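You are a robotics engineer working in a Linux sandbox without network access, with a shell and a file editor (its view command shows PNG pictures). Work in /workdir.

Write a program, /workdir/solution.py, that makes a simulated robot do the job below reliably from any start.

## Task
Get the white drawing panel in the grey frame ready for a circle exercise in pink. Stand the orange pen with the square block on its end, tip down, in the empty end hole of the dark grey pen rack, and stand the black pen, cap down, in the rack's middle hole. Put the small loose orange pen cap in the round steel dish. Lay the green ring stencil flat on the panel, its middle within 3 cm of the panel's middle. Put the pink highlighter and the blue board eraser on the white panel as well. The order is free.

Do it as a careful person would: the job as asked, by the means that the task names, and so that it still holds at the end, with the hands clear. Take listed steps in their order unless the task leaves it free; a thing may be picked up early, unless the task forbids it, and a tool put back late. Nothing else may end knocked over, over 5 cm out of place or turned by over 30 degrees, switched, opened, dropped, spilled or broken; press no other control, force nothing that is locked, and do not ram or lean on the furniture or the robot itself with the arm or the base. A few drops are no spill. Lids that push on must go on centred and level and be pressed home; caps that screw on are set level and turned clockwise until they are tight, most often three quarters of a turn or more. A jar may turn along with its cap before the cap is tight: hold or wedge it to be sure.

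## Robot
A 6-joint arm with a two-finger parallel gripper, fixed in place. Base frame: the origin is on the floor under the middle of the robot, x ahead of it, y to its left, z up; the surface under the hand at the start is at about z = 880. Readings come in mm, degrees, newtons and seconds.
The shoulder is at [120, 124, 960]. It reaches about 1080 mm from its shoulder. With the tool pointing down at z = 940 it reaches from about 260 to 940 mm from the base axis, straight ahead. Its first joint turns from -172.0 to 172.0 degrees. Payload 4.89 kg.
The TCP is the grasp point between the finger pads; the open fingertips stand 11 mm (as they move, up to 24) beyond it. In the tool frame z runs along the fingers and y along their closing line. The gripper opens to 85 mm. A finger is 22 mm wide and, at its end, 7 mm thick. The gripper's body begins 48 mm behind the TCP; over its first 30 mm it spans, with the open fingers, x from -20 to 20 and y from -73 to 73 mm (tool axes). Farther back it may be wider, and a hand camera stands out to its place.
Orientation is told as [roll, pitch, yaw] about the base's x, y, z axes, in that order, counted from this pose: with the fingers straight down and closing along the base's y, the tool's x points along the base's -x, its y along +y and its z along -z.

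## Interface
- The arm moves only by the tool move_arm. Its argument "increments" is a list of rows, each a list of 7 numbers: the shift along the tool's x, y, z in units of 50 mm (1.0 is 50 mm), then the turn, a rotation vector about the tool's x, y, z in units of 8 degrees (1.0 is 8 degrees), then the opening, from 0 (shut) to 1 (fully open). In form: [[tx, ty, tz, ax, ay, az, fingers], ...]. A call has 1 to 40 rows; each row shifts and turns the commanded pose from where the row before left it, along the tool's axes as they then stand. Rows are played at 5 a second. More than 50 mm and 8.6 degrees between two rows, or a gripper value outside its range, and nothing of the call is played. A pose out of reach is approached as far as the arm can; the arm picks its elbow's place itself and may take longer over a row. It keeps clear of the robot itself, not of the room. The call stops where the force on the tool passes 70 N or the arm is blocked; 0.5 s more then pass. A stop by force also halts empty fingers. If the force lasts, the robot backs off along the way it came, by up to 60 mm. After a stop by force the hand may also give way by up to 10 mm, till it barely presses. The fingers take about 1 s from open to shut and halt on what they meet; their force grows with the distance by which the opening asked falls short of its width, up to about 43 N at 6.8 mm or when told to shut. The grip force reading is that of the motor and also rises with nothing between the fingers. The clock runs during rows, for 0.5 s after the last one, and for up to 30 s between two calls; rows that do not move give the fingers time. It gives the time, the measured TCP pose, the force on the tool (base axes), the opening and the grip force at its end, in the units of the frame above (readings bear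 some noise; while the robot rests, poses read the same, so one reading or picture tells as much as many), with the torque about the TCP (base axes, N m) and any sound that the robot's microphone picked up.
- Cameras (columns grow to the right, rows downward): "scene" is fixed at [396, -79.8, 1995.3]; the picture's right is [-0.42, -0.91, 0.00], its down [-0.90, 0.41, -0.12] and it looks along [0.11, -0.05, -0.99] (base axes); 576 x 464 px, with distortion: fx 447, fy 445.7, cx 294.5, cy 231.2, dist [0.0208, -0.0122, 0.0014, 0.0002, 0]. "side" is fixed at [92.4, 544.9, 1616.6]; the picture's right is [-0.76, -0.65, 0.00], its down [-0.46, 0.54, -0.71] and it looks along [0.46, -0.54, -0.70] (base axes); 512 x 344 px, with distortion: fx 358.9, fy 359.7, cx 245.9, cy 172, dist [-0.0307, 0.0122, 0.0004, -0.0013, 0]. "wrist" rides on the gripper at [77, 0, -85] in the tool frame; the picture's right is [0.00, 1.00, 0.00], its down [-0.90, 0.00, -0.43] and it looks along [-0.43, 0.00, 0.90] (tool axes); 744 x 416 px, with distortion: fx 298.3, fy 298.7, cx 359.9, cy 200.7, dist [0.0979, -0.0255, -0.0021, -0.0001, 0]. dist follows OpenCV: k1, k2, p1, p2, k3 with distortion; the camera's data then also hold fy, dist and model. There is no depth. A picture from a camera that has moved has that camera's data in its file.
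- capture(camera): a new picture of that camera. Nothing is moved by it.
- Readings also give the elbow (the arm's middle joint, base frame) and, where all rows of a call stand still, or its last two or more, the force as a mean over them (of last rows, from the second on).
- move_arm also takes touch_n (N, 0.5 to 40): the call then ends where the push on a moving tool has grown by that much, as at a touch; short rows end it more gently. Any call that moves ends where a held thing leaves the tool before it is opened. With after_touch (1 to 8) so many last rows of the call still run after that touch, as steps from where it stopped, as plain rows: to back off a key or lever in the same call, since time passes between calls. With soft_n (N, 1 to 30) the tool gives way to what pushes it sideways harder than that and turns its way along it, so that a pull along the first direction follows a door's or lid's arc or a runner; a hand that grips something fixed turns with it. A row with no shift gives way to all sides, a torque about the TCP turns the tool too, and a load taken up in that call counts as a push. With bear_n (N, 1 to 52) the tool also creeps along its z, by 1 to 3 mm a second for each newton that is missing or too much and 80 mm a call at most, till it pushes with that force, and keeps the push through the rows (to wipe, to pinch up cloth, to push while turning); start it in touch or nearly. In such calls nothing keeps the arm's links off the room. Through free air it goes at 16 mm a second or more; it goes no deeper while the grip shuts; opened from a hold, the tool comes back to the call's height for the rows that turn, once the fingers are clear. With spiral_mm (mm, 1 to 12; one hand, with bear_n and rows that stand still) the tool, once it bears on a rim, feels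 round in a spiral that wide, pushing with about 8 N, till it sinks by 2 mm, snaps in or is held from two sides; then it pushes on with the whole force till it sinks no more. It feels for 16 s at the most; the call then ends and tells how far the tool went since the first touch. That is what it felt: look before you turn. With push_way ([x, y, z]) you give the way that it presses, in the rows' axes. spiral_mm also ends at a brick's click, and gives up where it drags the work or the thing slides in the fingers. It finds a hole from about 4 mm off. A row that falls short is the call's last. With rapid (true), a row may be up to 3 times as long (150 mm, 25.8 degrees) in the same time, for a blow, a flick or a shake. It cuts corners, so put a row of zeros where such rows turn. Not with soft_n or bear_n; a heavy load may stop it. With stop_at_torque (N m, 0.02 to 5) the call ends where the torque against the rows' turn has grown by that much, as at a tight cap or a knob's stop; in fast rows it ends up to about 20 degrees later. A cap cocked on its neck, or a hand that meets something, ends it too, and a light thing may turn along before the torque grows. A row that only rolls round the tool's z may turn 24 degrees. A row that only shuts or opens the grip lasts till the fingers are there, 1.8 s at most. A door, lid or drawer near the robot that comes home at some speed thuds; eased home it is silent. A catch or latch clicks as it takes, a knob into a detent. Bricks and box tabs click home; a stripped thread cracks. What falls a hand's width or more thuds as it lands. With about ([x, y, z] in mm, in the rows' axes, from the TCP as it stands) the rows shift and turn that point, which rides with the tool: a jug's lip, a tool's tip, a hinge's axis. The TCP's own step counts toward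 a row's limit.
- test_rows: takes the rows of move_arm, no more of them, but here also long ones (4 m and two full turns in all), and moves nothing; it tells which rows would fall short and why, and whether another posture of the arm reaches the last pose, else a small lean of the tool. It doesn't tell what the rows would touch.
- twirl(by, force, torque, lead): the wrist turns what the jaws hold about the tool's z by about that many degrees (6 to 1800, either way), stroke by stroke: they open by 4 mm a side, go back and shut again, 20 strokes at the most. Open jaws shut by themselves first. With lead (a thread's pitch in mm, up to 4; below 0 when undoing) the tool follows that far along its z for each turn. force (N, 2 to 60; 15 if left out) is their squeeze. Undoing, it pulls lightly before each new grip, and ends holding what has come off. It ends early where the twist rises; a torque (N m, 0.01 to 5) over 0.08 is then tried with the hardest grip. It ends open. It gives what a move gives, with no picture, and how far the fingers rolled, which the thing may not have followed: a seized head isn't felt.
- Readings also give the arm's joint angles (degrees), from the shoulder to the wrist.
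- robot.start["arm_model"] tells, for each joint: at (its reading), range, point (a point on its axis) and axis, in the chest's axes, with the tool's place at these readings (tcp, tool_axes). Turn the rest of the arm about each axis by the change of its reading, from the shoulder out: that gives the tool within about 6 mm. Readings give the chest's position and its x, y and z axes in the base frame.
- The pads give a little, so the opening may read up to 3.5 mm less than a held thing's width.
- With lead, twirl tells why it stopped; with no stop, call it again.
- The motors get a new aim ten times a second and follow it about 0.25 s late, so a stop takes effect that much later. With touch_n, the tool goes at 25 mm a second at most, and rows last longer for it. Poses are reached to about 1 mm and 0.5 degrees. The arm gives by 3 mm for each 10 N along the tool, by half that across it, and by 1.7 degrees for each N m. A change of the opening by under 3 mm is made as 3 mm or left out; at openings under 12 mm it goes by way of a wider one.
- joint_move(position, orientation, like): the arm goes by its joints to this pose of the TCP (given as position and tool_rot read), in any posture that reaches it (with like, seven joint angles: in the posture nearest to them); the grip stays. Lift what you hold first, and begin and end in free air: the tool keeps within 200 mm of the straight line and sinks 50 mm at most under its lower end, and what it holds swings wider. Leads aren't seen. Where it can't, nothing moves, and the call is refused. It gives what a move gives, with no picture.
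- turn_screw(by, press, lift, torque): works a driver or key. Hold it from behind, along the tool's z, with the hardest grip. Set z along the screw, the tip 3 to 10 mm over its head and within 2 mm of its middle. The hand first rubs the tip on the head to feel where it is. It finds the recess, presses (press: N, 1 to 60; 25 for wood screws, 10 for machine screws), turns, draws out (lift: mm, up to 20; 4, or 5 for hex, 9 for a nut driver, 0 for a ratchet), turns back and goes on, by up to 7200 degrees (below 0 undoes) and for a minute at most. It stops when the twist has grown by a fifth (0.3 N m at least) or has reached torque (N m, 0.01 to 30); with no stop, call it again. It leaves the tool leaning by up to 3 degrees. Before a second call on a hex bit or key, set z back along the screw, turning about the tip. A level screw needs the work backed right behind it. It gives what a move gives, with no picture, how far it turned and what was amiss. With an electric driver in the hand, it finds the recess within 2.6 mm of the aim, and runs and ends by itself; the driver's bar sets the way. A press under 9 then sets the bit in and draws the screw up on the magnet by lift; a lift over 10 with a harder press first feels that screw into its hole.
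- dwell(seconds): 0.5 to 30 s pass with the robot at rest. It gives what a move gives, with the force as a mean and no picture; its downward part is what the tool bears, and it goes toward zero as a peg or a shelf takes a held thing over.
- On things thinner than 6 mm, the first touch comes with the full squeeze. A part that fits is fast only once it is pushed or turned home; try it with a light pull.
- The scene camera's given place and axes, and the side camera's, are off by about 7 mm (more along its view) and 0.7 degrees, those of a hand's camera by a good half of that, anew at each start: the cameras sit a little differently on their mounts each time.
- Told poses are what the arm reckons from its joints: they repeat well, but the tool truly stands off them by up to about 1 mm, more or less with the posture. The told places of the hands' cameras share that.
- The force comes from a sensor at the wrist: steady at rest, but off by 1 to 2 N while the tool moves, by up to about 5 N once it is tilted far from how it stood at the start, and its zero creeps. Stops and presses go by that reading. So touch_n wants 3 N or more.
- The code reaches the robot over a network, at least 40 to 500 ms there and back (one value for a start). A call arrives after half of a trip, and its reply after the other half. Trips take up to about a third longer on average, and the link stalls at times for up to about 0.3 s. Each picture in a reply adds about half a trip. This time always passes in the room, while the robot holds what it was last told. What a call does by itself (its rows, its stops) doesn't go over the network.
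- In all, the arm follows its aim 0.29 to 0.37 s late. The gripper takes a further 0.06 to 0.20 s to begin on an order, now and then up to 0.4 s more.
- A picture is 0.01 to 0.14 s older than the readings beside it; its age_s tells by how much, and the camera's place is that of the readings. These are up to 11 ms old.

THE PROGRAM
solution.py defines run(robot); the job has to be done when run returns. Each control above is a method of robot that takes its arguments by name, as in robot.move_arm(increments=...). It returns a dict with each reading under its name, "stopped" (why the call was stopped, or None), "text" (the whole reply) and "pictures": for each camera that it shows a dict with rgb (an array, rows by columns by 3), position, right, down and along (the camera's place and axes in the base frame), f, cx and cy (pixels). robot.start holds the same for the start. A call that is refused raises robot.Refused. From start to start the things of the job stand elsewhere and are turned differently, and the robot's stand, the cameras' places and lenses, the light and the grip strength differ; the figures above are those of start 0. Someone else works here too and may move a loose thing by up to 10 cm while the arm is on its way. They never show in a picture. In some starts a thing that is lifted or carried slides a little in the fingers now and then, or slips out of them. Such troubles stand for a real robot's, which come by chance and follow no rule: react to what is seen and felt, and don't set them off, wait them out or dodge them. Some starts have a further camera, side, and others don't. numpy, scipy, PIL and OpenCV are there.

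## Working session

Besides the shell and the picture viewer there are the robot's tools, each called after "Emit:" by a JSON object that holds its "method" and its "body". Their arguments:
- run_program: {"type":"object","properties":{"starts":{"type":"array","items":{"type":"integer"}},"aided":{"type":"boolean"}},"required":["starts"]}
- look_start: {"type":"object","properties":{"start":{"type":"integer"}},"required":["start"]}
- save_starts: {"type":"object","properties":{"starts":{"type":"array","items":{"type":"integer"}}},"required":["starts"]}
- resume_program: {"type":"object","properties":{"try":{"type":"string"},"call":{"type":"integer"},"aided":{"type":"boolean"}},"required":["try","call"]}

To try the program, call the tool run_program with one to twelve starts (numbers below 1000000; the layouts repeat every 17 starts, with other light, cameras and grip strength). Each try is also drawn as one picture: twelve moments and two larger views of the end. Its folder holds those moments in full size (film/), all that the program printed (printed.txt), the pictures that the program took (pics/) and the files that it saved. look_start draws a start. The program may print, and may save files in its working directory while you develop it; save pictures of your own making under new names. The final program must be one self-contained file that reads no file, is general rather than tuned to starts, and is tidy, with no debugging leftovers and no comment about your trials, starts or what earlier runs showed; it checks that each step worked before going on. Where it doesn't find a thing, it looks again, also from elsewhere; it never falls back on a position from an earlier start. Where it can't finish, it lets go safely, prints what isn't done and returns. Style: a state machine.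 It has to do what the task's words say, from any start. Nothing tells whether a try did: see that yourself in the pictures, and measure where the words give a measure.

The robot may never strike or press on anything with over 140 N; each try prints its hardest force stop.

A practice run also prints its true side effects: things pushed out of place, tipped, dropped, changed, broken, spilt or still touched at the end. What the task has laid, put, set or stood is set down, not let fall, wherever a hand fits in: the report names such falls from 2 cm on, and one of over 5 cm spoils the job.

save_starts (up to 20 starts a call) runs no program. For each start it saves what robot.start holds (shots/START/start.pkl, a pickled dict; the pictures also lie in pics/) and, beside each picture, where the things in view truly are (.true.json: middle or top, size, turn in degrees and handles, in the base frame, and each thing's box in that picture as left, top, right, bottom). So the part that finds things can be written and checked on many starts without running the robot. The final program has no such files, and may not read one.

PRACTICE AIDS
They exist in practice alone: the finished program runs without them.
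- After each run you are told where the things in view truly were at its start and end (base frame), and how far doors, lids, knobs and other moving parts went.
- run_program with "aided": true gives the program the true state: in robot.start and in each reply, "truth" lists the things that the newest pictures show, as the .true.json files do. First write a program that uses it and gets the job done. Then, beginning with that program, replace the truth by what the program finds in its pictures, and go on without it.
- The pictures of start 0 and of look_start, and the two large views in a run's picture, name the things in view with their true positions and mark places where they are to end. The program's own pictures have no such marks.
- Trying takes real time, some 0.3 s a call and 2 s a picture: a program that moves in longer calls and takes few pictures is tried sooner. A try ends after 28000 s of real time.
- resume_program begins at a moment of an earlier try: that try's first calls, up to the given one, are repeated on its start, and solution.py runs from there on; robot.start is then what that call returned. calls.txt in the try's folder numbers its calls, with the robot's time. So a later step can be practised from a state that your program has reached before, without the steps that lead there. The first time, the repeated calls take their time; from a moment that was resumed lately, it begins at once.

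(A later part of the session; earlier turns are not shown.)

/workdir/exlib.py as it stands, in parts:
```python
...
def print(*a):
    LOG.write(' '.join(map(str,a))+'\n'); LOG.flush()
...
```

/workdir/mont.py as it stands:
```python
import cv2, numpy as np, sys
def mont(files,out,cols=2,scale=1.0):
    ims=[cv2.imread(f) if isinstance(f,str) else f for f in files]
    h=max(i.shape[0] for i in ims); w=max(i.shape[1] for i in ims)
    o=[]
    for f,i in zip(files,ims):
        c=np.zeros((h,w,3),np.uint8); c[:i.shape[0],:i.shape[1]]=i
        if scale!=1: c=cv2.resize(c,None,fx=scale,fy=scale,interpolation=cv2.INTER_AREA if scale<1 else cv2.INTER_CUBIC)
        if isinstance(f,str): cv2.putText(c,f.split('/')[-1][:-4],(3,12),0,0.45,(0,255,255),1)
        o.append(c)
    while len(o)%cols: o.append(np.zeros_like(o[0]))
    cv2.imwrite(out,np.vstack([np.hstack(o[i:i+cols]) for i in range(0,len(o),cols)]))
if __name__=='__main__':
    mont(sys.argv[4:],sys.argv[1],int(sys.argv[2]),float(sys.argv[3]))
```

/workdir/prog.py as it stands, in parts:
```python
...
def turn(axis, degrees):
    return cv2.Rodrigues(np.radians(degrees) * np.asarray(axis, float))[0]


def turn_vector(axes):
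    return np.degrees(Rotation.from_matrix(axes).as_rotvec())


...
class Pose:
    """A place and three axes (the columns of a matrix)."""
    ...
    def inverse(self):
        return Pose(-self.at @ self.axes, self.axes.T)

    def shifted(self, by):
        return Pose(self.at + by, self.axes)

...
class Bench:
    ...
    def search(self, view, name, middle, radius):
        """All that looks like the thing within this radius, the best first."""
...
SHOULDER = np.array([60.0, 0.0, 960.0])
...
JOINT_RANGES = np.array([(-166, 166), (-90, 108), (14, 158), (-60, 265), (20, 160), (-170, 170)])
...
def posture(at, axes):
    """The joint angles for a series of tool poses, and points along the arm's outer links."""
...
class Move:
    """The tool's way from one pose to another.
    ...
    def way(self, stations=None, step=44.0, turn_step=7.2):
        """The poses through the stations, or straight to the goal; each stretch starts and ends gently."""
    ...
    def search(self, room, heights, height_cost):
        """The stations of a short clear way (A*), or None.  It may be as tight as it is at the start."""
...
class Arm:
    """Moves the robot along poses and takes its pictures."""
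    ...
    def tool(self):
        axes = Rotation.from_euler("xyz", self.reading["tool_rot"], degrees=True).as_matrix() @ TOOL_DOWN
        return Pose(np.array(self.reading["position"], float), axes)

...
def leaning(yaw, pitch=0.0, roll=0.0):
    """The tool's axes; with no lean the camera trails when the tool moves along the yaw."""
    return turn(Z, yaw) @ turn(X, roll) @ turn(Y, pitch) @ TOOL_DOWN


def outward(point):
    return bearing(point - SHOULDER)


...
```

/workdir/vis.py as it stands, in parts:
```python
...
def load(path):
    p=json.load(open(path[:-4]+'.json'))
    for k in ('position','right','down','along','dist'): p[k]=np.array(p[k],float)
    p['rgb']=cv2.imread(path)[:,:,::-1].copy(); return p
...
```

```bash
cd /workdir && cat exlib.py | head -60; cp prog.py solution.py; cat >> solution.py <<'E'

def run(robot):
    arm = Arm(robot)
    print(robot.start["arm_model"])
    here = outward(arm.tool.at)
    pose = Pose(SHOULDER + turn(Z, here) @ (360.0, 0.0, 280.0), leaning(here))
    def rows(goal):
        at, axes = Move(arm.tool, goal).way()
        steps, h = [], arm.tool
        for there in map(Pose, at[1:], axes[1:]):
            c = h.inverse() @ there
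            steps.append([*map(float, c.at / 50), *map(float, turn_vector(c.axes) / 8), 1.0]); h = there
        return steps
    r = robot.test_rows(increments=rows(pose)); print(r.keys(), r["text"])
    r = robot.move_arm(increments=rows(pose)); print(r["text"])
    arm.reading = r
    pose = Pose(SHOULDER + turn(Z, here - 35) @ (360.0, 0.0, 280.0), leaning(here - 35))
    r = robot.test_rows(increments=rows(pose)); print(r["text"])
    r = robot.move_arm(increments=rows(pose)); print(r["text"])
E
```

```text
import numpy as np, cv2, pickle, time
from scipy.spatial.transform import Rotation as Rot
LOG=open('log.txt','w')
def print(*a):
    LOG.write(' '.join(map(str,a))+'\n'); LOG.flush()
R0=np.diag([-1.,1,-1])
def rot(rpy): return Rot.from_euler('xyz',rpy,degrees=True).as_matrix()@R0
def rows_to(p,R,p1,R1,g,step=45,ang=7.5):
    rv=Rot.from_matrix(R.T@R1).as_rotvec()
    n=max(1,int(np.ceil(max(np.linalg.norm(p1-p)/step,np.degrees(np.linalg.norm(rv))/ang))))
    rows=[]
    for i in range(n):
        Ri=R@Rot.from_rotvec(rv*i/n).as_matrix()
        rows.append([*(Ri.T@(p1-p)/n/50),*(np.degrees(rv)/n/8),g])
    return [[float(x) for x in r] for r in rows]
class A:
    def __init__(s,robot):
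        s.r=robot; s.last=robot.start; s.sync(); s.g=1.0
    def sync(s):
        s.p=np.array(s.last['position']); s.R=rot(s.last['tool_rot'])
    def show(s,tag):
        r=s.last
        print(tag,'|',r['time'],r['position'],r['tool_rot'],'F',r['contact_force'],'M',r['moment'],'o',r['opening'],r['grasp_force'],(r['stopped'] or '')[:60])
    def go(s,p,rpy=None,g=None,still=2,step=45,**k):
        if g is not None: s.g=g/85
        s.sync()
        R=s.R if rpy is None else rot(rpy); p=np.array(p,float)
        rows=rows_to(s.p,s.R,p,R,s.g,step)+[[0]*6+[s.g]]*still
        s.last=s.r.move_arm(increments=rows[:40],**k); s.p,s.R=p,R
        s.show(f'go {p.round(1)} {rpy}')
        if s.last['stopped']: s.sync()
        return s.last
    def grip(s,g):
        s.g=g/85; s.last=s.r.move_arm(increments=[[0]*6+[s.g]]*3); s.show(f'grip {g}')
    def cap(s,c='wrist',names=()):
        r=s.r.capture(camera=c)
        for t in r.get('truth',[]):
            if t['name'] in names: print('   T',t['name'],t.get('centre'),t.get('yaw'),t.get('tilt'))
        return r
    def where(s,name):
        return [t for t in s.cap(names=[name])['truth'] if t['name']==name][0]
```

Emit:
{"method": "run_program", "body": {"starts": [1,6]}}

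```text
start 1: the program ran to its end; ended at 4 s after 4 calls; force stops 0; side effects: none; picture: runs/011_start1/film.png
truly, at the start (base frame, mm): pen middle [809.0, 117.0, 894.0], turned 107.0 degrees; pen rack first hole top [540.0, -216.0, 886.0], turned -90.0 degrees; worn pen middle [432.0, -72.0, 886.0], turned -90.0 degrees; pen rack third hole top [540.0, -300.0, 886.0], turned -90.0 degrees; pen cap middle [540.0, 19.0, 893.0], turned -90.0 degrees; steel parts dish middle [555.0, 199.0, 901.0], turned -93.0 degrees; circle stencil middle [504.0, -662.0, 881.0], turned -152.0 degrees; white drawing panel top [798.0, 24.0, 885.0], turned -90.0 degrees; highlighter middle [736.0, -252.0, 888.0], turned -63.0 degrees; board eraser middle [936.0, -243.0, 894.0], turned -41.0 degrees; pen middle [540.0, -384.0, 961.0], turned -93.0 degrees; pen middle [540.0, -342.0, 961.0], turned -88.0 degrees; pen middle [540.0, -258.0, 961.0], turned -86.0 degrees; pen rack middle [540.0, -300.0, 914.0], turned -90.0 degrees; light knob middle [354.0, -370.0, 785.0], turned to 90.0 degrees (shut 0.0, open 90.0); main switch middle [356.0, -270.0, 785.0], turned to 90.0 degrees (shut 0.0, open 90.0)
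truly, at the end (base frame, mm): pen middle [809.0, 117.0, 894.0], turned 107.0 degrees; pen rack first hole top [540.0, -216.0, 886.0], turned -90.0 degrees; worn pen middle [432.0, -72.0, 886.0], turned -90.0 degrees; pen rack third hole top [540.0, -300.0, 886.0], turned -90.0 degrees; pen cap middle [540.0, 19.0, 893.0], turned -90.0 degrees; steel parts dish middle [555.0, 199.0, 901.0], turned -93.0 degrees; circle stencil middle [504.0, -662.0, 881.0], turned -152.0 degrees; white drawing panel top [798.0, 24.0, 885.0], turned -90.0 degrees; highlighter middle [736.0, -252.0, 888.0], turned -63.0 degrees; board eraser middle [936.0, -243.0, 894.0], turned -41.0 degrees
truly, parts that move: light knob turns from 0 (shut) to 90 (open) degrees: 90 at the start, 90 to 90 on the way, 90 at the end; main switch turns from 0 (shut) to 90 (open) degrees: 90 at the start, 90 to 90 on the way, 90 at the end
{'at': [-67.13, 4.66, 0.0, 81.8, 86.46, 89.98, -67.11], 'range': [[-170.0, 170.0], [-95.0, 112.0], [0.0, 0.0], [2.0, 164.0], [-66.0, 273.0], [-170.0, 170.0], [-175.0, 175.0]], 'point': [[60.0, 0.0, 0.0], [187.2, 53.6, 0.0], [187.2, 53.6, 0.0], [79.9, -29.1, 423.6], [231.9, -389.6, 447.8], [349.0, -340.2, 447.8], [387.9, -432.4, 347.8]], 'axis': [[0.0, 0.0, 1.0], [0.9214, 0.3887, 0.0], [0.0, 0.0, 0.0], [0.9214, 0.3887, 0.0], [-0.9214, -0.3887, 0.0], [-0.3887, 0.9214, 0.0], [0.0002, 0.0001, -1.0]], 'slides': [False, False, False, False, False, False, False], 'tcp': [387.9, -432.4, 205.7], 'tool_axes': [[-1.0, 0.0003, -0.0002], [0.0003, 1.0, 0.0001], [0.0002, 0.0001, -1.0]]}
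dict_keys(['stopped', 'text', 'every row is in reach', 'pictures']) every row is in reach
time: 2.6
position: [277.5, -286.6, 1239.9]
tool_rot: [0.0, 0.1, -52.8]
contact_force: [-0.1, -0.3, -0.2]
moment: [0.05, -0.03, -0.02]
opening: 85.1
grasp_force: 0.1
joint angles: [-74.6, -19.1, 0.0, 91.2, 72.1, 90.1, -21.8]
elbow: [30.1, 136.0, 1362.2]
joints allow a turn about the tool's z of: [190.0, -150.0]
chest position: [-0.1, 0.1, 959.9]
chest axes: [[1.0, 0.0, 0.0], [0.0, 1.0, 0.0], [0.0, 0.0, 1.0]]
would fall short: row 4, 5, 6, 7 (row 4: the arm would meet the robot's body; short by 5.0 mm and 1.0 degrees; another posture of the arm reaches the last pose)
time: 4.2
position: [162.4, -328.5, 1239.9]
tool_rot: [0.2, 0.0, -72.7]
contact_force: [0.1, -0.2, -0.2]
moment: [0.03, 0.02, -0.01]
opening: 85.1
grasp_force: 0.2
joint angles: [-95.7, -21.3, 0.0, 92.5, 71.2, 89.9, -23.0]
elbow: [81.9, 153.0, 1355.8]
out of reach, approached as far as the arm can: row 4 (row 4: the arm would meet the robot's body; short by 5.0 mm and 1.0 degrees)
joints allow a turn about the tool's z of: [0.0, -150.0]
chest position: [-0.1, 0.1, 959.9]
chest axes: [[1.0, -0.0001, 0.0], [0.0001, 1.0, 0.0], [0.0, 0.0, 1.0]]

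start 6: the program ran to its end; ended at 3 s after 4 calls; force stops 0; side effects: none; picture: runs/011_start6/film.png
truly, at the start (base frame, mm): pen middle [690.0, -525.0, 894.0], turned 62.0 degrees; pen rack first hole top [265.0, -570.0, 886.0], turned -135.0 degrees; worn pen middle [290.0, -391.0, 886.0], turned -135.0 degrees; pen cap middle [431.0, -403.0, 893.0], turned -135.0 degrees; steel parts dish middle [680.0, -193.0, 901.0], turned 44.0 degrees; circle stencil middle [57.0, -756.0, 881.0], turned 44.0 degrees; white drawing panel top [617.0, -583.0, 885.0], turned -135.0 degrees; highlighter middle [423.0, -802.0, 888.0], turned 170.0 degrees; board eraser middle [235.0, -799.0, 894.0], turned -7.0 degrees; pen middle [146.0, -689.0, 961.0], turned -138.0 degrees; pen middle [175.0, -659.0, 961.0], turned -133.0 degrees; pen middle [235.0, -600.0, 961.0], turned -131.0 degrees; pen rack middle [205.0, -629.0, 914.0], turned -135.0 degrees; light knob middle [25.0, -548.0, 785.0], turned to 90.0 degrees (shut 0.0, open 90.0)
truly, at the end (base frame, mm): pen middle [690.0, -525.0, 894.0], turned 62.0 degrees; pen rack first hole top [265.0, -570.0, 886.0], turned -135.0 degrees; worn pen middle [290.0, -391.0, 886.0], turned -135.0 degrees; pen cap middle [431.0, -403.0, 893.0], turned -135.0 degrees; steel parts dish middle [680.0, -193.0, 901.0], turned 44.0 degrees; circle stencil middle [57.0, -756.0, 881.0], turned 44.0 degrees; white drawing panel top [617.0, -583.0, 885.0], turned -135.0 degrees; highlighter middle [423.0, -802.0, 888.0], turned 170.0 degrees; board eraser middle [235.0, -799.0, 894.0], turned -7.0 degrees; pen middle [146.0, -689.0, 961.0], turned -138.0 degrees; pen middle [175.0, -659.0, 961.0], turned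 -133.0 degrees; pen middle [235.0, -600.0, 961.0], turned -131.0 degrees; pen rack middle [205.0, -629.0, 914.0], turned -135.0 degrees; light knob middle [25.0, -548.0, 785.0], turned to 90.0 degrees (shut 0.0, open 90.0)
truly, parts that move: light knob turns from 0 (shut) to 90 (open) degrees: 90 at the start, 90 to 90 on the way, 90 at the end
{'at': [-114.36, 9.4, 0.0, 68.02, 77.56, 89.96, -114.39], 'range': [[-170.0, 170.0], [-95.0, 112.0], [0.0, 0.0], [2.0, 164.0], [-66.0, 273.0], [-170.0, 170.0], [-175.0, 175.0]], 'point': [[60.0, 0.0, 0.0], [185.7, -56.9, 0.0], [185.7, -56.9, 0.0], [37.8, -66.1, 419.3], [-120.1, -414.6, 504.7], [-4.4, -467.0, 504.7], [-45.7, -558.4, 404.9]], 'axis': [[0.0, 0.0, 1.0], [0.911, -0.4125, 0.0], [0.0, 0.0, 0.0], [0.911, -0.4125, 0.0], [-0.911, 0.4125, 0.0], [0.4125, 0.911, -0.0025], [-0.0003, -0.0025, -1.0]], 'slides': [False, False, False, False, False, False, False], 'tcp': [-45.7, -558.7, 262.9], 'tool_axes': [[-1.0, -0.0006, 0.0004], [-0.0006, 1.0, -0.0025], [-0.0003, -0.0025, -1.0]]}
dict_keys(['stopped', 'text', 'would fall short', 'pictures']) would fall short: row 2, 3, 4, 5, 6, 7, 8, 9, 10, 11, 12, 13, 14, 15, 16 (row 2: the arm would meet the robot's body; short by 14.0 mm and 7.0 degrees; another posture of the arm reaches the last pose)
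time: 1.6
position: [-44.5, -553.1, 1223.7]
tool_rot: [-0.1, 0.0, -2.6]
contact_force: [-0.1, -0.4, 0.0]
moment: [0.06, -0.02, 0.0]
opening: 85.1
grasp_force: 0.1
joint angles: [-114.5, 8.6, 0.0, 68.9, 77.6, 90.0, -111.9]
elbow: [40.1, -60.8, 1380.1]
out of reach, approached as far as the arm can: row 2 (row 2: the arm would meet the robot's body; short by 14.0 mm and 7.0 degrees)
joints allow a turn about the tool's z of: [280.0, -60.0]
chest position: [0.0, -0.1, 960.1]
chest axes: [[1.0, 0.0, 0.0], [0.0, 1.0, 0.0], [0.0, 0.0, 1.0]]
would fall short: row 1, 2, 3, 4, 5, 6, 7, 8, 9, 10, 11, 12, 13, 14, 15, 16, 17, 18, 19, 20 (row 1: the arm would meet the robot's body; short by 7.0 mm and 3.0 degrees; another posture of the arm reaches the last pose)
time: 3.1
position: [-44.5, -553.1, 1223.7]
tool_rot: [-0.1, 0.0, -2.6]
contact_force: [-0.2, -0.3, 0.0]
moment: [0.03, -0.03, -0.01]
opening: 85.1
grasp_force: 0.0
joint angles: [-114.5, 8.6, 0.0, 68.8, 77.6, 90.0, -111.9]
elbow: [40.1, -60.8, 1380.1]
out of reach, approached as far as the arm can: row 1 (row 1: the arm would meet the robot's body; short by 7.0 mm and 3.0 degrees)
joints allow a turn about the tool's z of: [280.0, -60.0]
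chest position: [0.0, -0.1, 960.1]
chest axes: [[1.0, 0.0, 0.0], [0.0, 1.0, 0.0], [0.0, 0.0, 1.0]]
```

View /workdir/runs/011_start6/film.png

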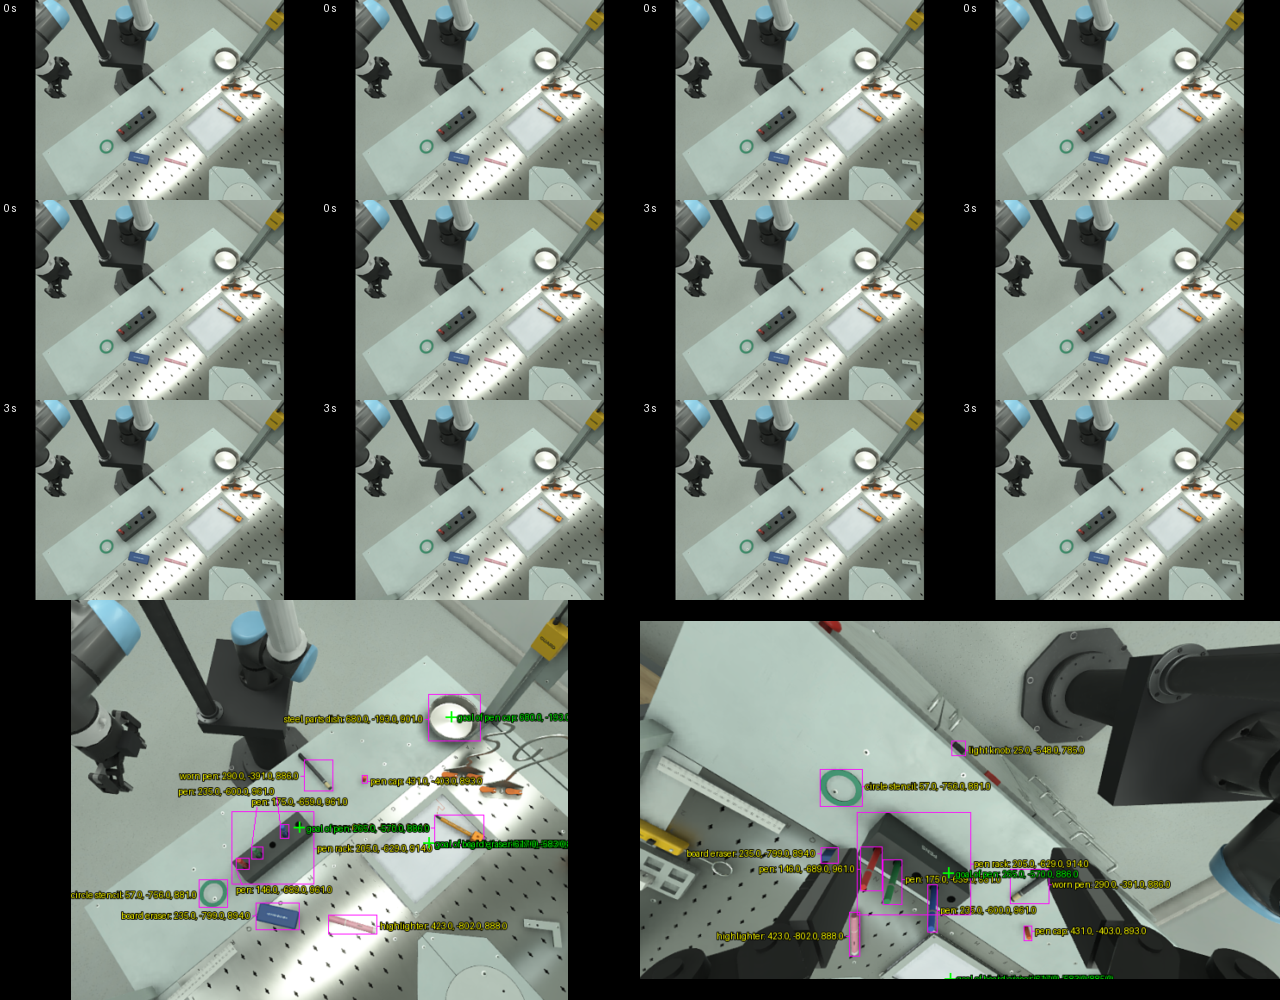

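```bash
cd /workdir && ls shots/0 shots/0/pics shots/1/pics; python mont.py v/mast.png 5 0.62 $(for s in 0 1 2 3 4 5 6 7 8 9 10 11 12 13 14 15 16 100 101 102; do ls shots/$s/pics/*scene.png; done)
```

```text
shots/0:
pics
start.pkl

shots/0/pics:
000_scene.json
000_scene.png
000_scene.true.json
000_side.json
000_side.png
000_side.true.json
000_wrist.json
000_wrist.png
000_wrist.true.json

shots/1/pics:
000_scene.json
000_scene.png
000_scene.true.json
000_side.json
000_side.png
000_side.true.json
000_wrist.json
000_wrist.png
000_wrist.true.json
```

View /workdir/v/mast.png

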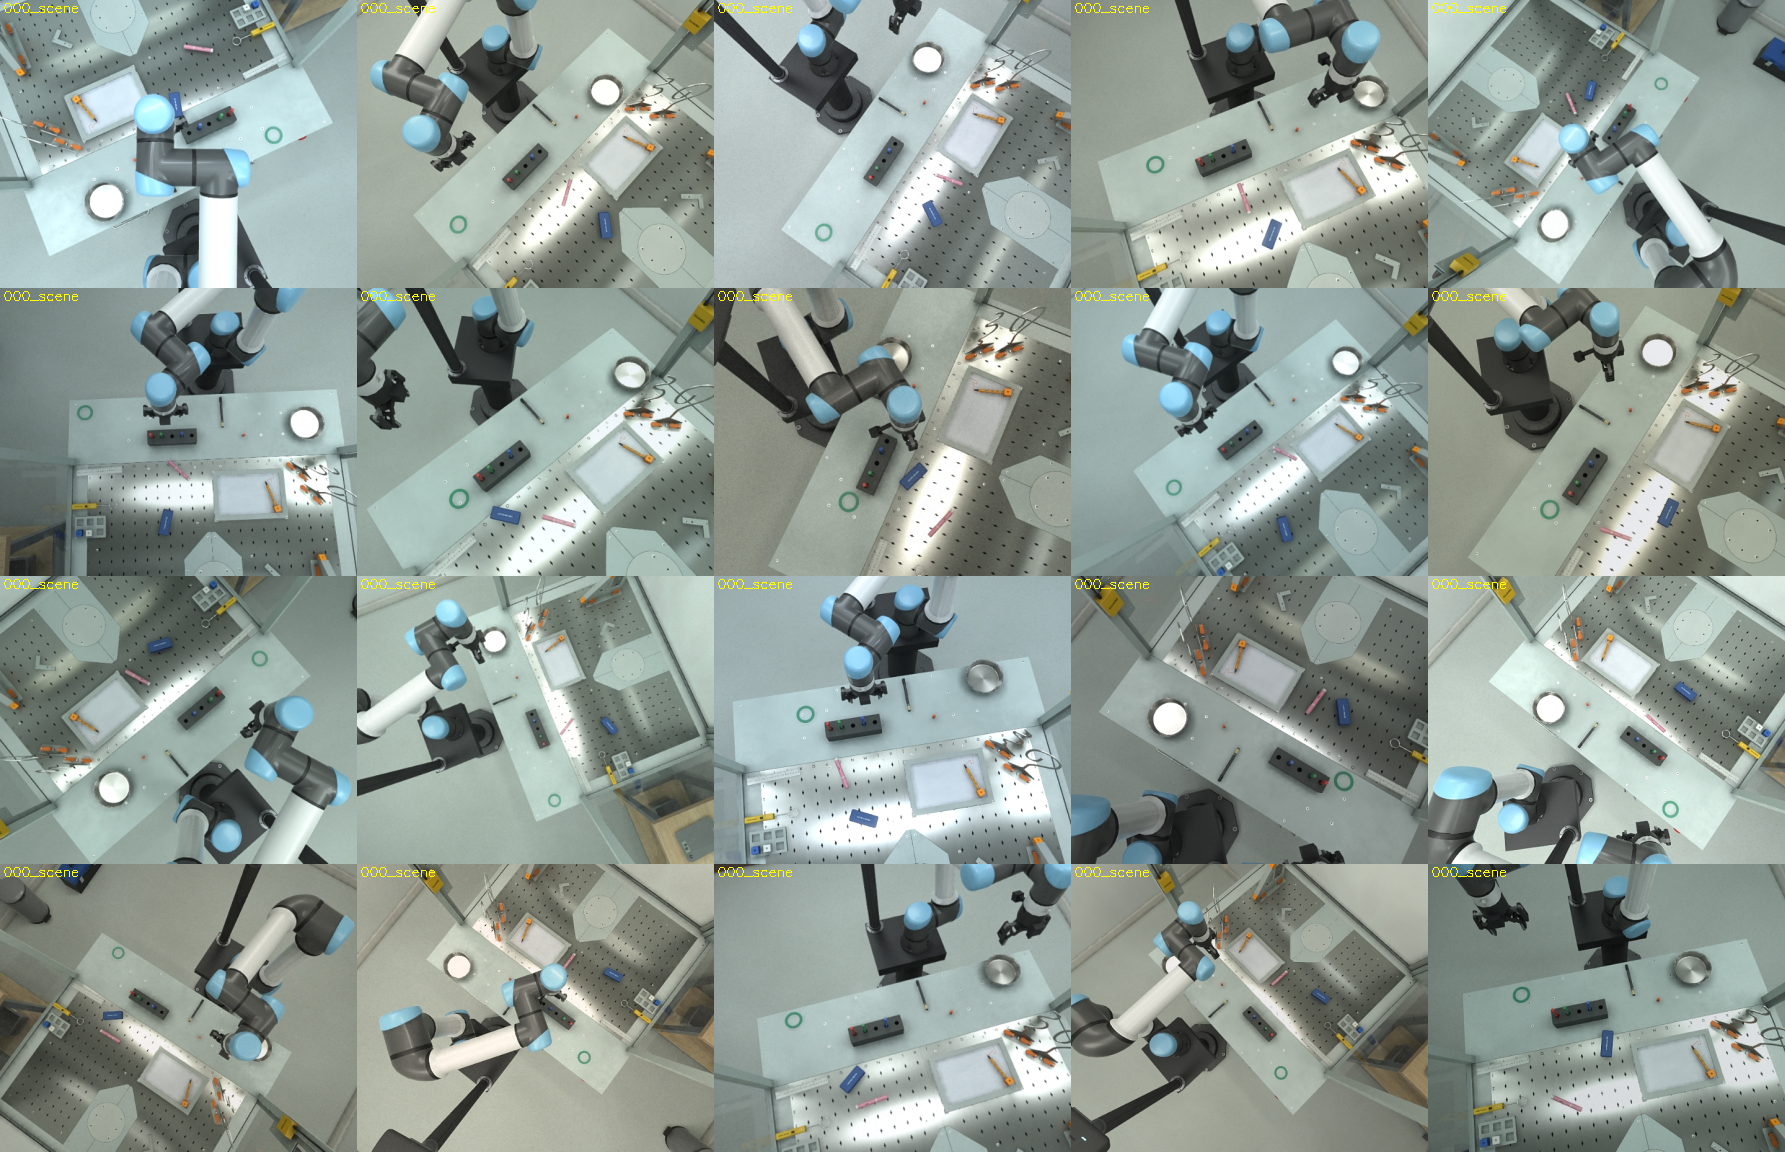

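```bash
cd /workdir && cp prog.py solution.py; cat >> solution.py <<'E'

import pickle, re
def run(robot):
    arm = Arm(robot)
    M = robot.start["arm_model"]; idx = [0, 1, 3, 4, 5, 6]
    q0 = np.array(M["at"])[idx]; P = np.array(M["point"])[idx]; A = np.array(M["axis"])[idx]
    def fk(q):
        T = Pose(np.zeros(3), np.eye(3))
        for p, a, d in zip(P, A, q - q0):
            R = turn(a, d); T = T @ Pose(p - R @ p, R)
        return (T @ arm.tool.shifted(-960 * Z)).shifted(960 * Z)
    rng = np.random.default_rng(int(abs(q0[0]) * 100))
    def sample():
        while True:
            b = rng.uniform(-125, 95); r = 200 + 650 * rng.random() ** 1.6
            at = SHOULDER * (1, 1, 0) + turn(Z, b) @ (r, 0, 0) + rng.choice([rng.uniform(895, 1050), rng.uniform(1000, 1300)]) * Z
            axes = leaning(b + rng.uniform(-170, 170), rng.choice([rng.uniform(-80, 50), rng.uniform(-50, 0)]), rng.uniform(-20, 20))
            j = posture(at[None], axes[None])[0][0]
            if np.all((j > JOINT_RANGES[:, 0]) & (j < JOINT_RANGES[:, 1])): return j
    out = []
    for n in range(450):
        q1 = sample()
        mid = np.array([np.clip(q1[0], -70, 90), 5, 80, 80, 90, q1[5]])
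        qs = np.vstack([np.linspace(q0, mid, 9), np.linspace(mid, q1, 33)[1:]])
        poses = [fk(q) for q in qs]
        rows = []
        for a, b in zip(poses, poses[1:]):
            c = a.inverse() @ b
            rows.append([*map(float, c.at / 50), *map(float, turn_vector(c.axes) / 8), 1.0])
        try: t = robot.test_rows(increments=rows)["text"]
        except robot.Refused as e: t = "refused " + str(e)
        out.append((qs, np.array([p.at for p in poses]), np.array([p.axes for p in poses]), t))
    pickle.dump(out, open("self.pkl", "wb"))
    print(Counter(re.sub(r"[\d.]+,? ?", "", o[3]) for o in out).most_common(8))
E
```

```text
(no output)
```

Emit:
{"method": "run_program", "body": {"starts": [0,3]}}

```text
start 0: the program ran to its end; ended at 137 s after 450 calls; force stops 0; side effects: none; picture: runs/012_start0/film.png
truly, at the start (base frame, mm): pen middle [809.0, 167.0, 894.0], turned 107.0 degrees; pen rack first hole top [540.0, -166.0, 886.0], turned -90.0 degrees; worn pen middle [432.0, -22.0, 886.0], turned -90.0 degrees; pen cap middle [540.0, 69.0, 893.0], turned -90.0 degrees; steel parts dish middle [440.0, 237.0, 901.0], turned -44.0 degrees; circle stencil middle [397.0, -478.0, 881.0], turned 43.0 degrees; white drawing panel top [798.0, 74.0, 885.0], turned -90.0 degrees; highlighter middle [857.0, -358.0, 888.0], turned 56.0 degrees; board eraser middle [674.0, -170.0, 894.0], turned 165.0 degrees; pen middle [540.0, -208.0, 961.0], turned -86.0 degrees; pen middle [540.0, -292.0, 961.0], turned -88.0 degrees; pen rack middle [540.0, -250.0, 914.0], turned -90.0 degrees; pen middle [540.0, -334.0, 961.0], turned -93.0 degrees; pen cap middle [369.0, -23.0, 885.0], turned -90.0 degrees; white drawing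 panel middle [798.0, 67.0, 884.0], turned -90.0 degrees; drawing frame middle [800.0, 75.0, 883.0], turned -90.0 degrees
truly, at the end (base frame, mm): pen middle [809.0, 167.0, 894.0], turned 107.0 degrees; pen rack first hole top [540.0, -166.0, 886.0], turned -90.0 degrees; worn pen middle [432.0, -22.0, 886.0], turned -90.0 degrees; pen cap middle [540.0, 69.0, 893.0], turned -90.0 degrees; steel parts dish middle [440.0, 237.0, 901.0], turned -44.0 degrees; circle stencil middle [397.0, -478.0, 881.0], turned 43.0 degrees; white drawing panel top [798.0, 74.0, 885.0], turned -90.0 degrees; highlighter middle [857.0, -358.0, 888.0], turned 56.0 degrees; board eraser middle [674.0, -170.0, 894.0], turned 165.0 degrees; pen middle [540.0, -208.0, 961.0], turned -86.0 degrees; pen middle [540.0, -292.0, 961.0], turned -88.0 degrees; pen rack middle [540.0, -250.0, 914.0], turned -90.0 degrees; pen middle [540.0, -334.0, 961.0], turned -93.0 degrees; pen cap middle [369.0, -23.0, 885.0], turned -90.0 degrees; white drawing panel middle [798.0, 67.0, 884.0], turned -90.0 degrees; drawing frame middle [800.0, 75.0, 883.0], turned -90.0 degrees
[('every row is in reach', 353), ("would fall short: row (row : the arm would meet the robot's body; short by mm and degrees; another posture of the arm reaches the last pose)", 28), ("would fall short: row (row : the arm would meet the robot's body; short by mm and degrees; no clear posture reaches the last pose from here; it does with the tool turned by [--] degrees about the base axes)", 23), ("would fall short: row (row : the arm would meet the robot's body; short by mm and degrees; no clear posture reaches the last pose from here; it does with the tool turned by [-] degrees about the base axes)", 22), ("would fall short: row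 (row : the arm would meet the robot's body; short by mm and degrees; no clear posture reaches the last pose from here)", 12), ("would fall short: row (row : the arm would meet the robot's body; short by mm and degrees; no clear posture reaches the last pose from here; it does with the tool turned by [] degrees about the base axes)", 9), ("would fall short: row (row : the arm would meet the robot's body; short by mm and degrees; no clear posture reaches the last pose from here; it does with the tool turned by [---] degrees about the base axes)", 3)]

start 3: the program ran to its end; ended at 47 s after 450 calls; force stops 0; side effects: none; picture: runs/012_start3/film.png
truly, at the start (base frame, mm): pen middle [759.0, 167.0, 894.0], turned 107.0 degrees; pen rack first hole top [490.0, -166.0, 886.0], turned -90.0 degrees; worn pen middle [382.0, -22.0, 886.0], turned -90.0 degrees; pen cap middle [490.0, 69.0, 893.0], turned -90.0 degrees; steel parts dish middle [465.0, 423.0, 901.0], turned -31.0 degrees; circle stencil middle [395.0, -512.0, 881.0], turned -57.0 degrees; white drawing panel top [748.0, 74.0, 885.0], turned -90.0 degrees; highlighter middle [660.0, -239.0, 888.0], turned 177.0 degrees; board eraser middle [822.0, -196.0, 894.0], turned -47.0 degrees; wavy contour stand middle [669.0, 296.0, 1019.0], turned -135.0 degrees; wavy front clamp lever middle [640.0, 265.0, 894.0], turned to -0.0 degrees (shut 0.0, open 90.0); white drawing panel middle [748.0, 68.0, 884.0], turned -90.0 degrees; pen middle [490.0, -208.0, 961.0], turned -86.0 degrees; drawing frame middle [750.0, 75.0, 883.0], turned -90.0 degrees; pen cap middle [319.0, -23.0, 885.0], turned -90.0 degrees; wavy rear clamp lever middle [690.0, 315.0, 894.0], turned to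 -0.0 degrees (shut 0.0, open 90.0)
truly, at the end (base frame, mm): pen middle [759.0, 167.0, 894.0], turned 107.0 degrees; pen rack first hole top [490.0, -166.0, 886.0], turned -90.0 degrees; worn pen middle [382.0, -22.0, 886.0], turned -90.0 degrees; pen cap middle [490.0, 69.0, 893.0], turned -90.0 degrees; steel parts dish middle [465.0, 423.0, 901.0], turned -31.0 degrees; circle stencil middle [395.0, -512.0, 881.0], turned -57.0 degrees; white drawing panel top [748.0, 74.0, 885.0], turned -90.0 degrees; highlighter middle [660.0, -239.0, 888.0], turned 177.0 degrees; board eraser middle [822.0, -196.0, 894.0], turned -47.0 degrees; wavy contour stand middle [669.0, 296.0, 1019.0], turned -135.0 degrees; wavy front clamp lever middle [640.0, 265.0, 894.0], turned to -0.0 degrees (shut 0.0, open 90.0); white drawing panel middle [748.0, 68.0, 884.0], turned -90.0 degrees; pen middle [490.0, -208.0, 961.0], turned -86.0 degrees; drawing frame middle [750.0, 75.0, 883.0], turned -90.0 degrees; pen cap middle [319.0, -23.0, 885.0], turned -90.0 degrees; wavy rear clamp lever middle [690.0, 315.0, 894.0], turned to -0.0 degrees (shut 0.0, open 90.0)
truly, parts that move: wavy front clamp lever turns from 0 (shut) to 90 (open) degrees: -0 at the start, -0 to -0 on the way, -0 at the end; wavy rear clamp lever turns from 0 (shut) to 90 (open) degrees: -0 at the start, -0 to -0 on the way, -0 at the end
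[('every row is in reach', 349), ("would fall short: row (row : the arm would meet the robot's body; short by mm and degrees; another posture of the arm reaches the last pose)", 24), ("would fall short: row (row : the arm would meet the robot's body; short by mm and degrees; no clear posture reaches the last pose from here; it does with the tool turned by [-] degrees about the base axes)", 24), ("would fall short: row (row : the arm would meet the robot's body; short by mm and degrees; no clear posture reaches the last pose from here; it does with the tool turned by [--] degrees about the base axes)", 21), ("would fall short: row (row : the arm would meet the robot's body; short by mm and degrees; no clear posture reaches the last pose from here)", 13), ("would fall short: row (row : the arm would meet the robot's body; short by mm and degrees; no clear posture reaches the last pose from here; it does with the tool turned by [] degrees about the base axes)", 11), ("would fall short: row (row : the arm would meet the robot's body; short by mm and degrees; no clear posture reaches the last pose from here; it does with the tool turned by [---] degrees about the base axes)", 8)]
```

```bash
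cd /workdir && export OMP_NUM_THREADS=1 OPENBLAS_NUM_THREADS=1; cat > t_self.py <<'E'
import pickle,re,glob,numpy as np
from prog import *
np.set_printoptions(precision=0,suppress=True,linewidth=200)
def data():
    free=[];hit=[];last=[]
    for f in sorted(glob.glob('runs/*/self.pkl')):
        for qs,at,ax,t in pickle.load(open(f,'rb')):
            if t.startswith('every'): k=len(qs)
            elif t.startswith('would'):
                k=int(re.search(r'row (\d+)',t).group(1)); sh=re.search(r'short by ([\d.]+) mm and ([\d.]+)',t)
                hit.append((qs[k],at[k],ax[k],float(sh.group(1)),float(sh.group(2)),k))
            else: continue
            free+=[(qs[i],at[i],ax[i]) for i in range(9,k)]
    return free,hit
if __name__=='__main__':
    free,hit=data()
    print(len(free),len(hit))
    hit.sort(key=lambda h:h[0][0])
    for h in hit[::2]:
        print(h[0],h[1],'r',round(np.hypot(h[1][0]-60,h[1][1])),h[3:],)
E
python t_self.py
```

```text
26734 198
[-148.  -68.  138.   77.   79. -120.] [  70. -208. 1033.] r 208 (4.0, 1.0, 40)
[-136.  -66.  134.   60.   72.  169.] [ 173. -179. 1038.] r 212 (13.0, 3.0, 40)
[-128.  -59.  126.   34.   85.    1.] [ 214.  -54. 1074.] r 163 (7.0, 1.0, 32)
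[-122.  -66.  126.   40.   77.  164.] [ 239.  -69. 1072.] r 192 (10.0, 2.0, 38)
[-117.   -1.   78.   51.   83. -161.] [  38. -396. 1212.] r 396 (9.0, 2.0, 34)
[-117.   -0.   79.   69.   74.  -84.] [  41. -487. 1216.] r 487 (7.0, 1.0, 27)
[-117.   -2.  119.  118.   82. -101.] [  16. -468.  969.] r 471 (15.0, 2.0, 31)
[-116.   -1.   99.  108.  106.   12.] [-110. -493. 1115.] r 521 (18.0, 2.0, 36)
[-116.   -0.  104.   83.   59. -120.] [ 118. -472. 1060.] r 476 (8.0, 2.0, 33)
[-116.   -1.   80.   46.   80. -153.] [  72. -379. 1202.] r 379 (4.0, 1.0, 33)
[-116.    2.  106.   63.   77.  169.] [ 102. -347. 1027.] r 349 (7.0, 2.0, 36)
[-116.   11.   89.   96.   91.  123.] [ -62. -553. 1063.] r 566 (16.0, 1.0, 31)
[-116.    1.  114.   79.   74. -146.] [ 107. -360.  970.] r 363 (6.0, 2.0, 28)
[-116.   -7.   90.   71.   79. -130.] [  56. -425. 1180.] r 425 (13.0, 2.0, 27)
[-115.   38.   56.   84.   63. -113.] [ -30. -751. 1043.] r 757 (23.0, 2.0, 36)
[-115.   -0.  112.   85.   90. -161.] [  34. -367.  980.] r 368 (6.0, 1.0, 36)
[-115.   -1.  111.   83.   89.  -25.] [  42. -364.  987.] r 364 (5.0, 1.0, 27)
[-115.    8.  101.  125.   69.  -74.] [   7. -626. 1056.] r 628 (8.0, 1.0, 35)
[-115.   11.  102.   75.  113.  126.] [ -64. -360.  985.] r 381 (6.0, 1.0, 39)
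[-115.   38.   45.   48.  109.  153.] [-145. -569. 1103.] r 605 (14.0, 1.0, 38)
[-114.   -4.  118.  108.  113.  -67.] [ -72. -385.  994.] r 407 (14.0, 2.0, 37)
[-114.   -8.  108.  119.   82.  -34.] [  13. -525. 1121.] r 527 (16.0, 2.0, 26)
[-113.   34.   57.   69.   97.  146.] [ -95. -620. 1049.] r 639 (9.0, 1.0, 34)
[-113.   34.   73.  128.  114.   55.] [-215. -735. 1032.] r 785 (9.0, 1.0, 36)
[-112.   29.   85.  103.   96.  -83.] [ -73. -614.  913.] r 628 (16.0, 1.0, 40)
[-112.   14.   98.  120.   96. -114.] [ -67. -594.  998.] r 608 (4.0, 0.0, 32)
[-112.   29.   74.  107.   59. -114.] [  39. -746. 1039.] r 746 (8.0, 1.0, 39)
[-112.   16.   87.  129.  116. -164.] [-166. -648. 1130.] r 686 (26.0, 3.0, 33)
[-112.   29.   49.   45.  114.  -52.] [-108. -526. 1175.] r 552 (5.0, 0.0, 35)
[-111.  -29.  112.   63.   85. -147.] [ 133. -236. 1122.] r 247 (12.0, 2.0, 22)
[-111.   -8.  105.   90.   72. -121.] [ 106. -450. 1096.] r 452 (3.0, 1.0, 27)
[-111.   15.  141.  197.  128.   10.] [-125. -435.  934.] r 473 (24.0, 3.0, 35)
[-111.  -29.  122.  106.   92.  -22.] [  56. -360. 1097.] r 360 (16.0, 2.0, 29)
[-111.  -25.  105.   72.   78. -157.] [ 135. -320. 1161.] r 328 (14.0, 3.0, 25)
[-111.  -28.  112.   85.   90.   -1.] [  82. -324. 1141.] r 325 (8.0, 1.0, 25)
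[-110.   19.   77.   80.   70. -163.] [  67. -599. 1067.] r 599 (18.0, 2.0, 28)
[-110.  -11.  114.  112.   86.   84.] [  51. -462. 1060.] r 462 (14.0, 2.0, 27)
[-110.   20.   72.   79.   82. -128.] [  15. -602. 1084.] r 604 (19.0, 2.0, 26)
[-110.  -11.  116.  118.   70.  -23.] [ 110. -493. 1072.] r 495 (12.0, 2.0, 32)
[-110.  -12.  103.   82.   87. -150.] [  76. -392. 1111.] r 392 (11.0, 2.0, 23)
[-110.   22.   76.   80.  118.  143.] [-116. -549. 1071.] r 576 (18.0, 2.0, 33)
[-110.  -27.  131.  126.  114. -120.] [ -30. -354. 1077.] r 365 (4.0, 1.0, 36)
[-110.  -10.  111.   89.  102.  -21.] [  16. -369. 1052.] r 371 (6.0, 1.0, 32)
[-109.  -23.  113.   67.   72. -152.] [ 180. -283. 1096.] r 307 (12.0, 3.0, 24)
[-109.  -25.  109.   83.   86.  -38.] [ 102. -337. 1146.] r 339 (7.0, 1.0, 22)
[-109.  -13.  100.   77.   90. -145.] [  70. -373. 1139.] r 374 (14.0, 2.0, 22)
[-109.  -22.  113.   91.   94.  122.] [  63. -353. 1107.] r 353 (17.0, 2.0, 25)
[-109.  -16.  111.   88.   90.  114.] [  76. -365. 1076.] r 365 (18.0, 3.0, 24)
[-108.  -16.  103.   79.   84. -153.] [ 103. -374. 1137.] r 377 (13.0, 2.0, 21)
[-108.  -20.  121.  115.   97.  -36.] [  37. -403. 1071.] r 404 (16.0, 2.0, 31)
[-108.  -18.  121.  108.   62.  -71.] [ 185. -429. 1070.] r 446 (9.0, 2.0, 27)
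[-107.  -15.  120.   77.   59. -162.] [ 230. -328. 1039.] r 369 (5.0, 2.0, 25)
[-107.  -18.  112.  100.   88.  -69.] [  83. -408. 1105.] r 408 (12.0, 2.0, 23)
[-107.  -16.  124.  143.  104. -145.] [  -7. -475. 1111.] r 480 (13.0, 2.0, 35)
[-107.  -15.  130.  127.   82.   23.] [ 108. -423.  992.] r 426 (6.0, 1.0, 37)
[-107.  -18.   99.   82.   94.   50.] [  67. -379. 1186.] r 379 (7.0, 1.0, 26)
[-106.  -15.  115.  116.   98.    8.] [  33. -448. 1100.] r 449 (4.0, 1.0, 26)
[-106.    5.   68.   67.   73. -140.] [ 123. -524. 1251.] r 527 (10.0, 2.0, 34)
[-104.    8.   62.   45.   94.  124.] [  76. -431. 1253.] r 431 (8.0, 1.0, 37)
[-100.   -6.   87.   90.   94.  103.] [  88. -490. 1227.] r 490 (15.0, 2.0, 30)
[-98.  -7.  86.  87.  71. -80.] [ 203. -489. 1237.] r 510 (5.0, 1.0, 37)
[-98. -12.  91.  67.  94.  16.] [ 128. -359. 1196.] r 366 (4.0, 1.0, 38)
[-97. -64. 133.  61.  75.   1.] [ 251.  -74. 1039.] r 205 (14.0, 1.0, 33)
[-96.  -6.  83.  68. 104.  45.] [  92. -404. 1220.] r 406 (4.0, 0.0, 40)
[-95. -11.  86.  71.  92. 103.] [ 156. -390. 1225.] r 402 (10.0, 1.0, 24)
[ -94.   -4.   75.   56.   88. -107.] [ 177. -384. 1251.] r 401 (11.0, 2.0, 29)
[ -92.  -21.   92.   73.   83. -143.] [ 215. -334. 1246.] r 368 (9.0, 1.0, 30)
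[-90. -12.  84.  61. 100. -43.] [ 148. -339. 1241.] r 351 (5.0, 0.0, 30)
[-87. -62. 150.  97.  90. -15.] [ 202. -142.  945.] r 201 (8.0, 0.0, 40)
[-78. -43. 145.  90.  82. -83.] [ 254. -103.  933.] r 219 (6.0, 0.0, 38)
[-75. -74. 131.  47.  75. -74.] [ 243.   73. 1045.] r 197 (12.0, 0.0, 38)
[-58. -73. 134.  60.  75. -23.] [ 246.   76. 1042.] r 201 (13.0, 0.0, 35)
[ -57.  -78.  135.   27.   63. -154.] [ 207.  221. 1024.] r 266 (8.0, 1.0, 40)
[ -27.  -57.  133.   63.   73. -140.] [ 214.  150. 1039.] r 215 (5.0, 0.0, 38)
[ -17.  -76.  138.   31.   47. -110.] [  80.  307. 1041.] r 307 (14.0, 2.0, 37)
[-16. -58. 147.  61.  48.  33.] [174. 275. 986.] r 298 (14.0, 2.0, 40)
[ -6. -90. 157. 117.  94.   6.] [ 257.   95. 1035.] r 219 (8.0, 1.0, 40)
[  13.  -57.  137.   71.   74. -140.] [ 103.  217. 1014.] r 221 (13.0, 1.0, 39)
[ 31. -29. 113.  89.  82.  90.] [ 236.  303. 1144.] r 350 (6.0, 0.0, 37)
[ 33. -24. 139. 105. 135. 124.] [291. 108. 999.] r 255 (11.0, 2.0, 34)
[ 35. -22. 112.  81.  94.   4.] [ 238.  263. 1104.] r 317 (6.0, 0.0, 28)
[ 40. -21. 104.  88.  90.  51.] [ 246.  334. 1169.] r 383 (10.0, 1.0, 22)
[ 42. -19. 107.  91.  90. 106.] [ 246.  343. 1141.] r 390 (5.0, 0.0, 19)
[  44.  -19.   86.   63.   90. -102.] [ 188.  310. 1266.] r 336 (10.0, 0.0, 27)
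[  46.  -18.  113.   92.   90. -131.] [ 203.  340. 1081.] r 369 (9.0, 0.0, 24)
[ 51. -19.  96.  88.  92.  20.] [ 207.  384. 1235.] r 411 (14.0, 2.0, 18)
[ 51. -18. 108.  94. 108.  77.] [ 247.  330. 1142.] r 379 (14.0, 2.0, 21)
[ 54. -17. 144. 109. 124. 143.] [190. 175. 906.] r 218 (12.0, 1.0, 40)
[ 55. -17. 103.  81.  98. 134.] [ 180.  341. 1146.] r 361 (6.0, 0.0, 31)
[ 58. -16. 112.  91.  95. 116.] [ 150.  358. 1080.] r 369 (4.0, 0.0, 23)
[ 62. -16. 108.  87. 102. 131.] [ 152.  352. 1114.] r 364 (6.0, 0.0, 23)
[ 63. -16. 121.  73. 120. 159.] [ 157.  216. 1040.] r 237 (5.0, 1.0, 36)
[  65.  -18.  107.   89.   92. -108.] [  98.  383. 1128.] r 385 (11.0, 0.0, 22)
[ 67. -17. 110.  82. 105.  23.] [ 118.  324. 1099.] r 330 (7.0, 1.0, 37)
[  68.  -18.  119.  103.   86. -116.] [  54.  393. 1051.] r 393 (10.0, 0.0, 34)
[ 70. -17. 110.  94. 105. 105.] [ 122.  373. 1116.] r 378 (5.0, 0.0, 25)
[ 73. -18. 100. 107.  99.  35.] [  98.  456. 1240.] r 458 (8.0, 2.0, 26)
[  80.  -15.  108.  101.   97. -139.] [  25.  425. 1119.] r 427 (7.0, 1.0, 22)
[ 93. -10. 106.  39. 136. 150.] [  87.  233. 1161.] r 235 (6.0, 2.0, 37)
```

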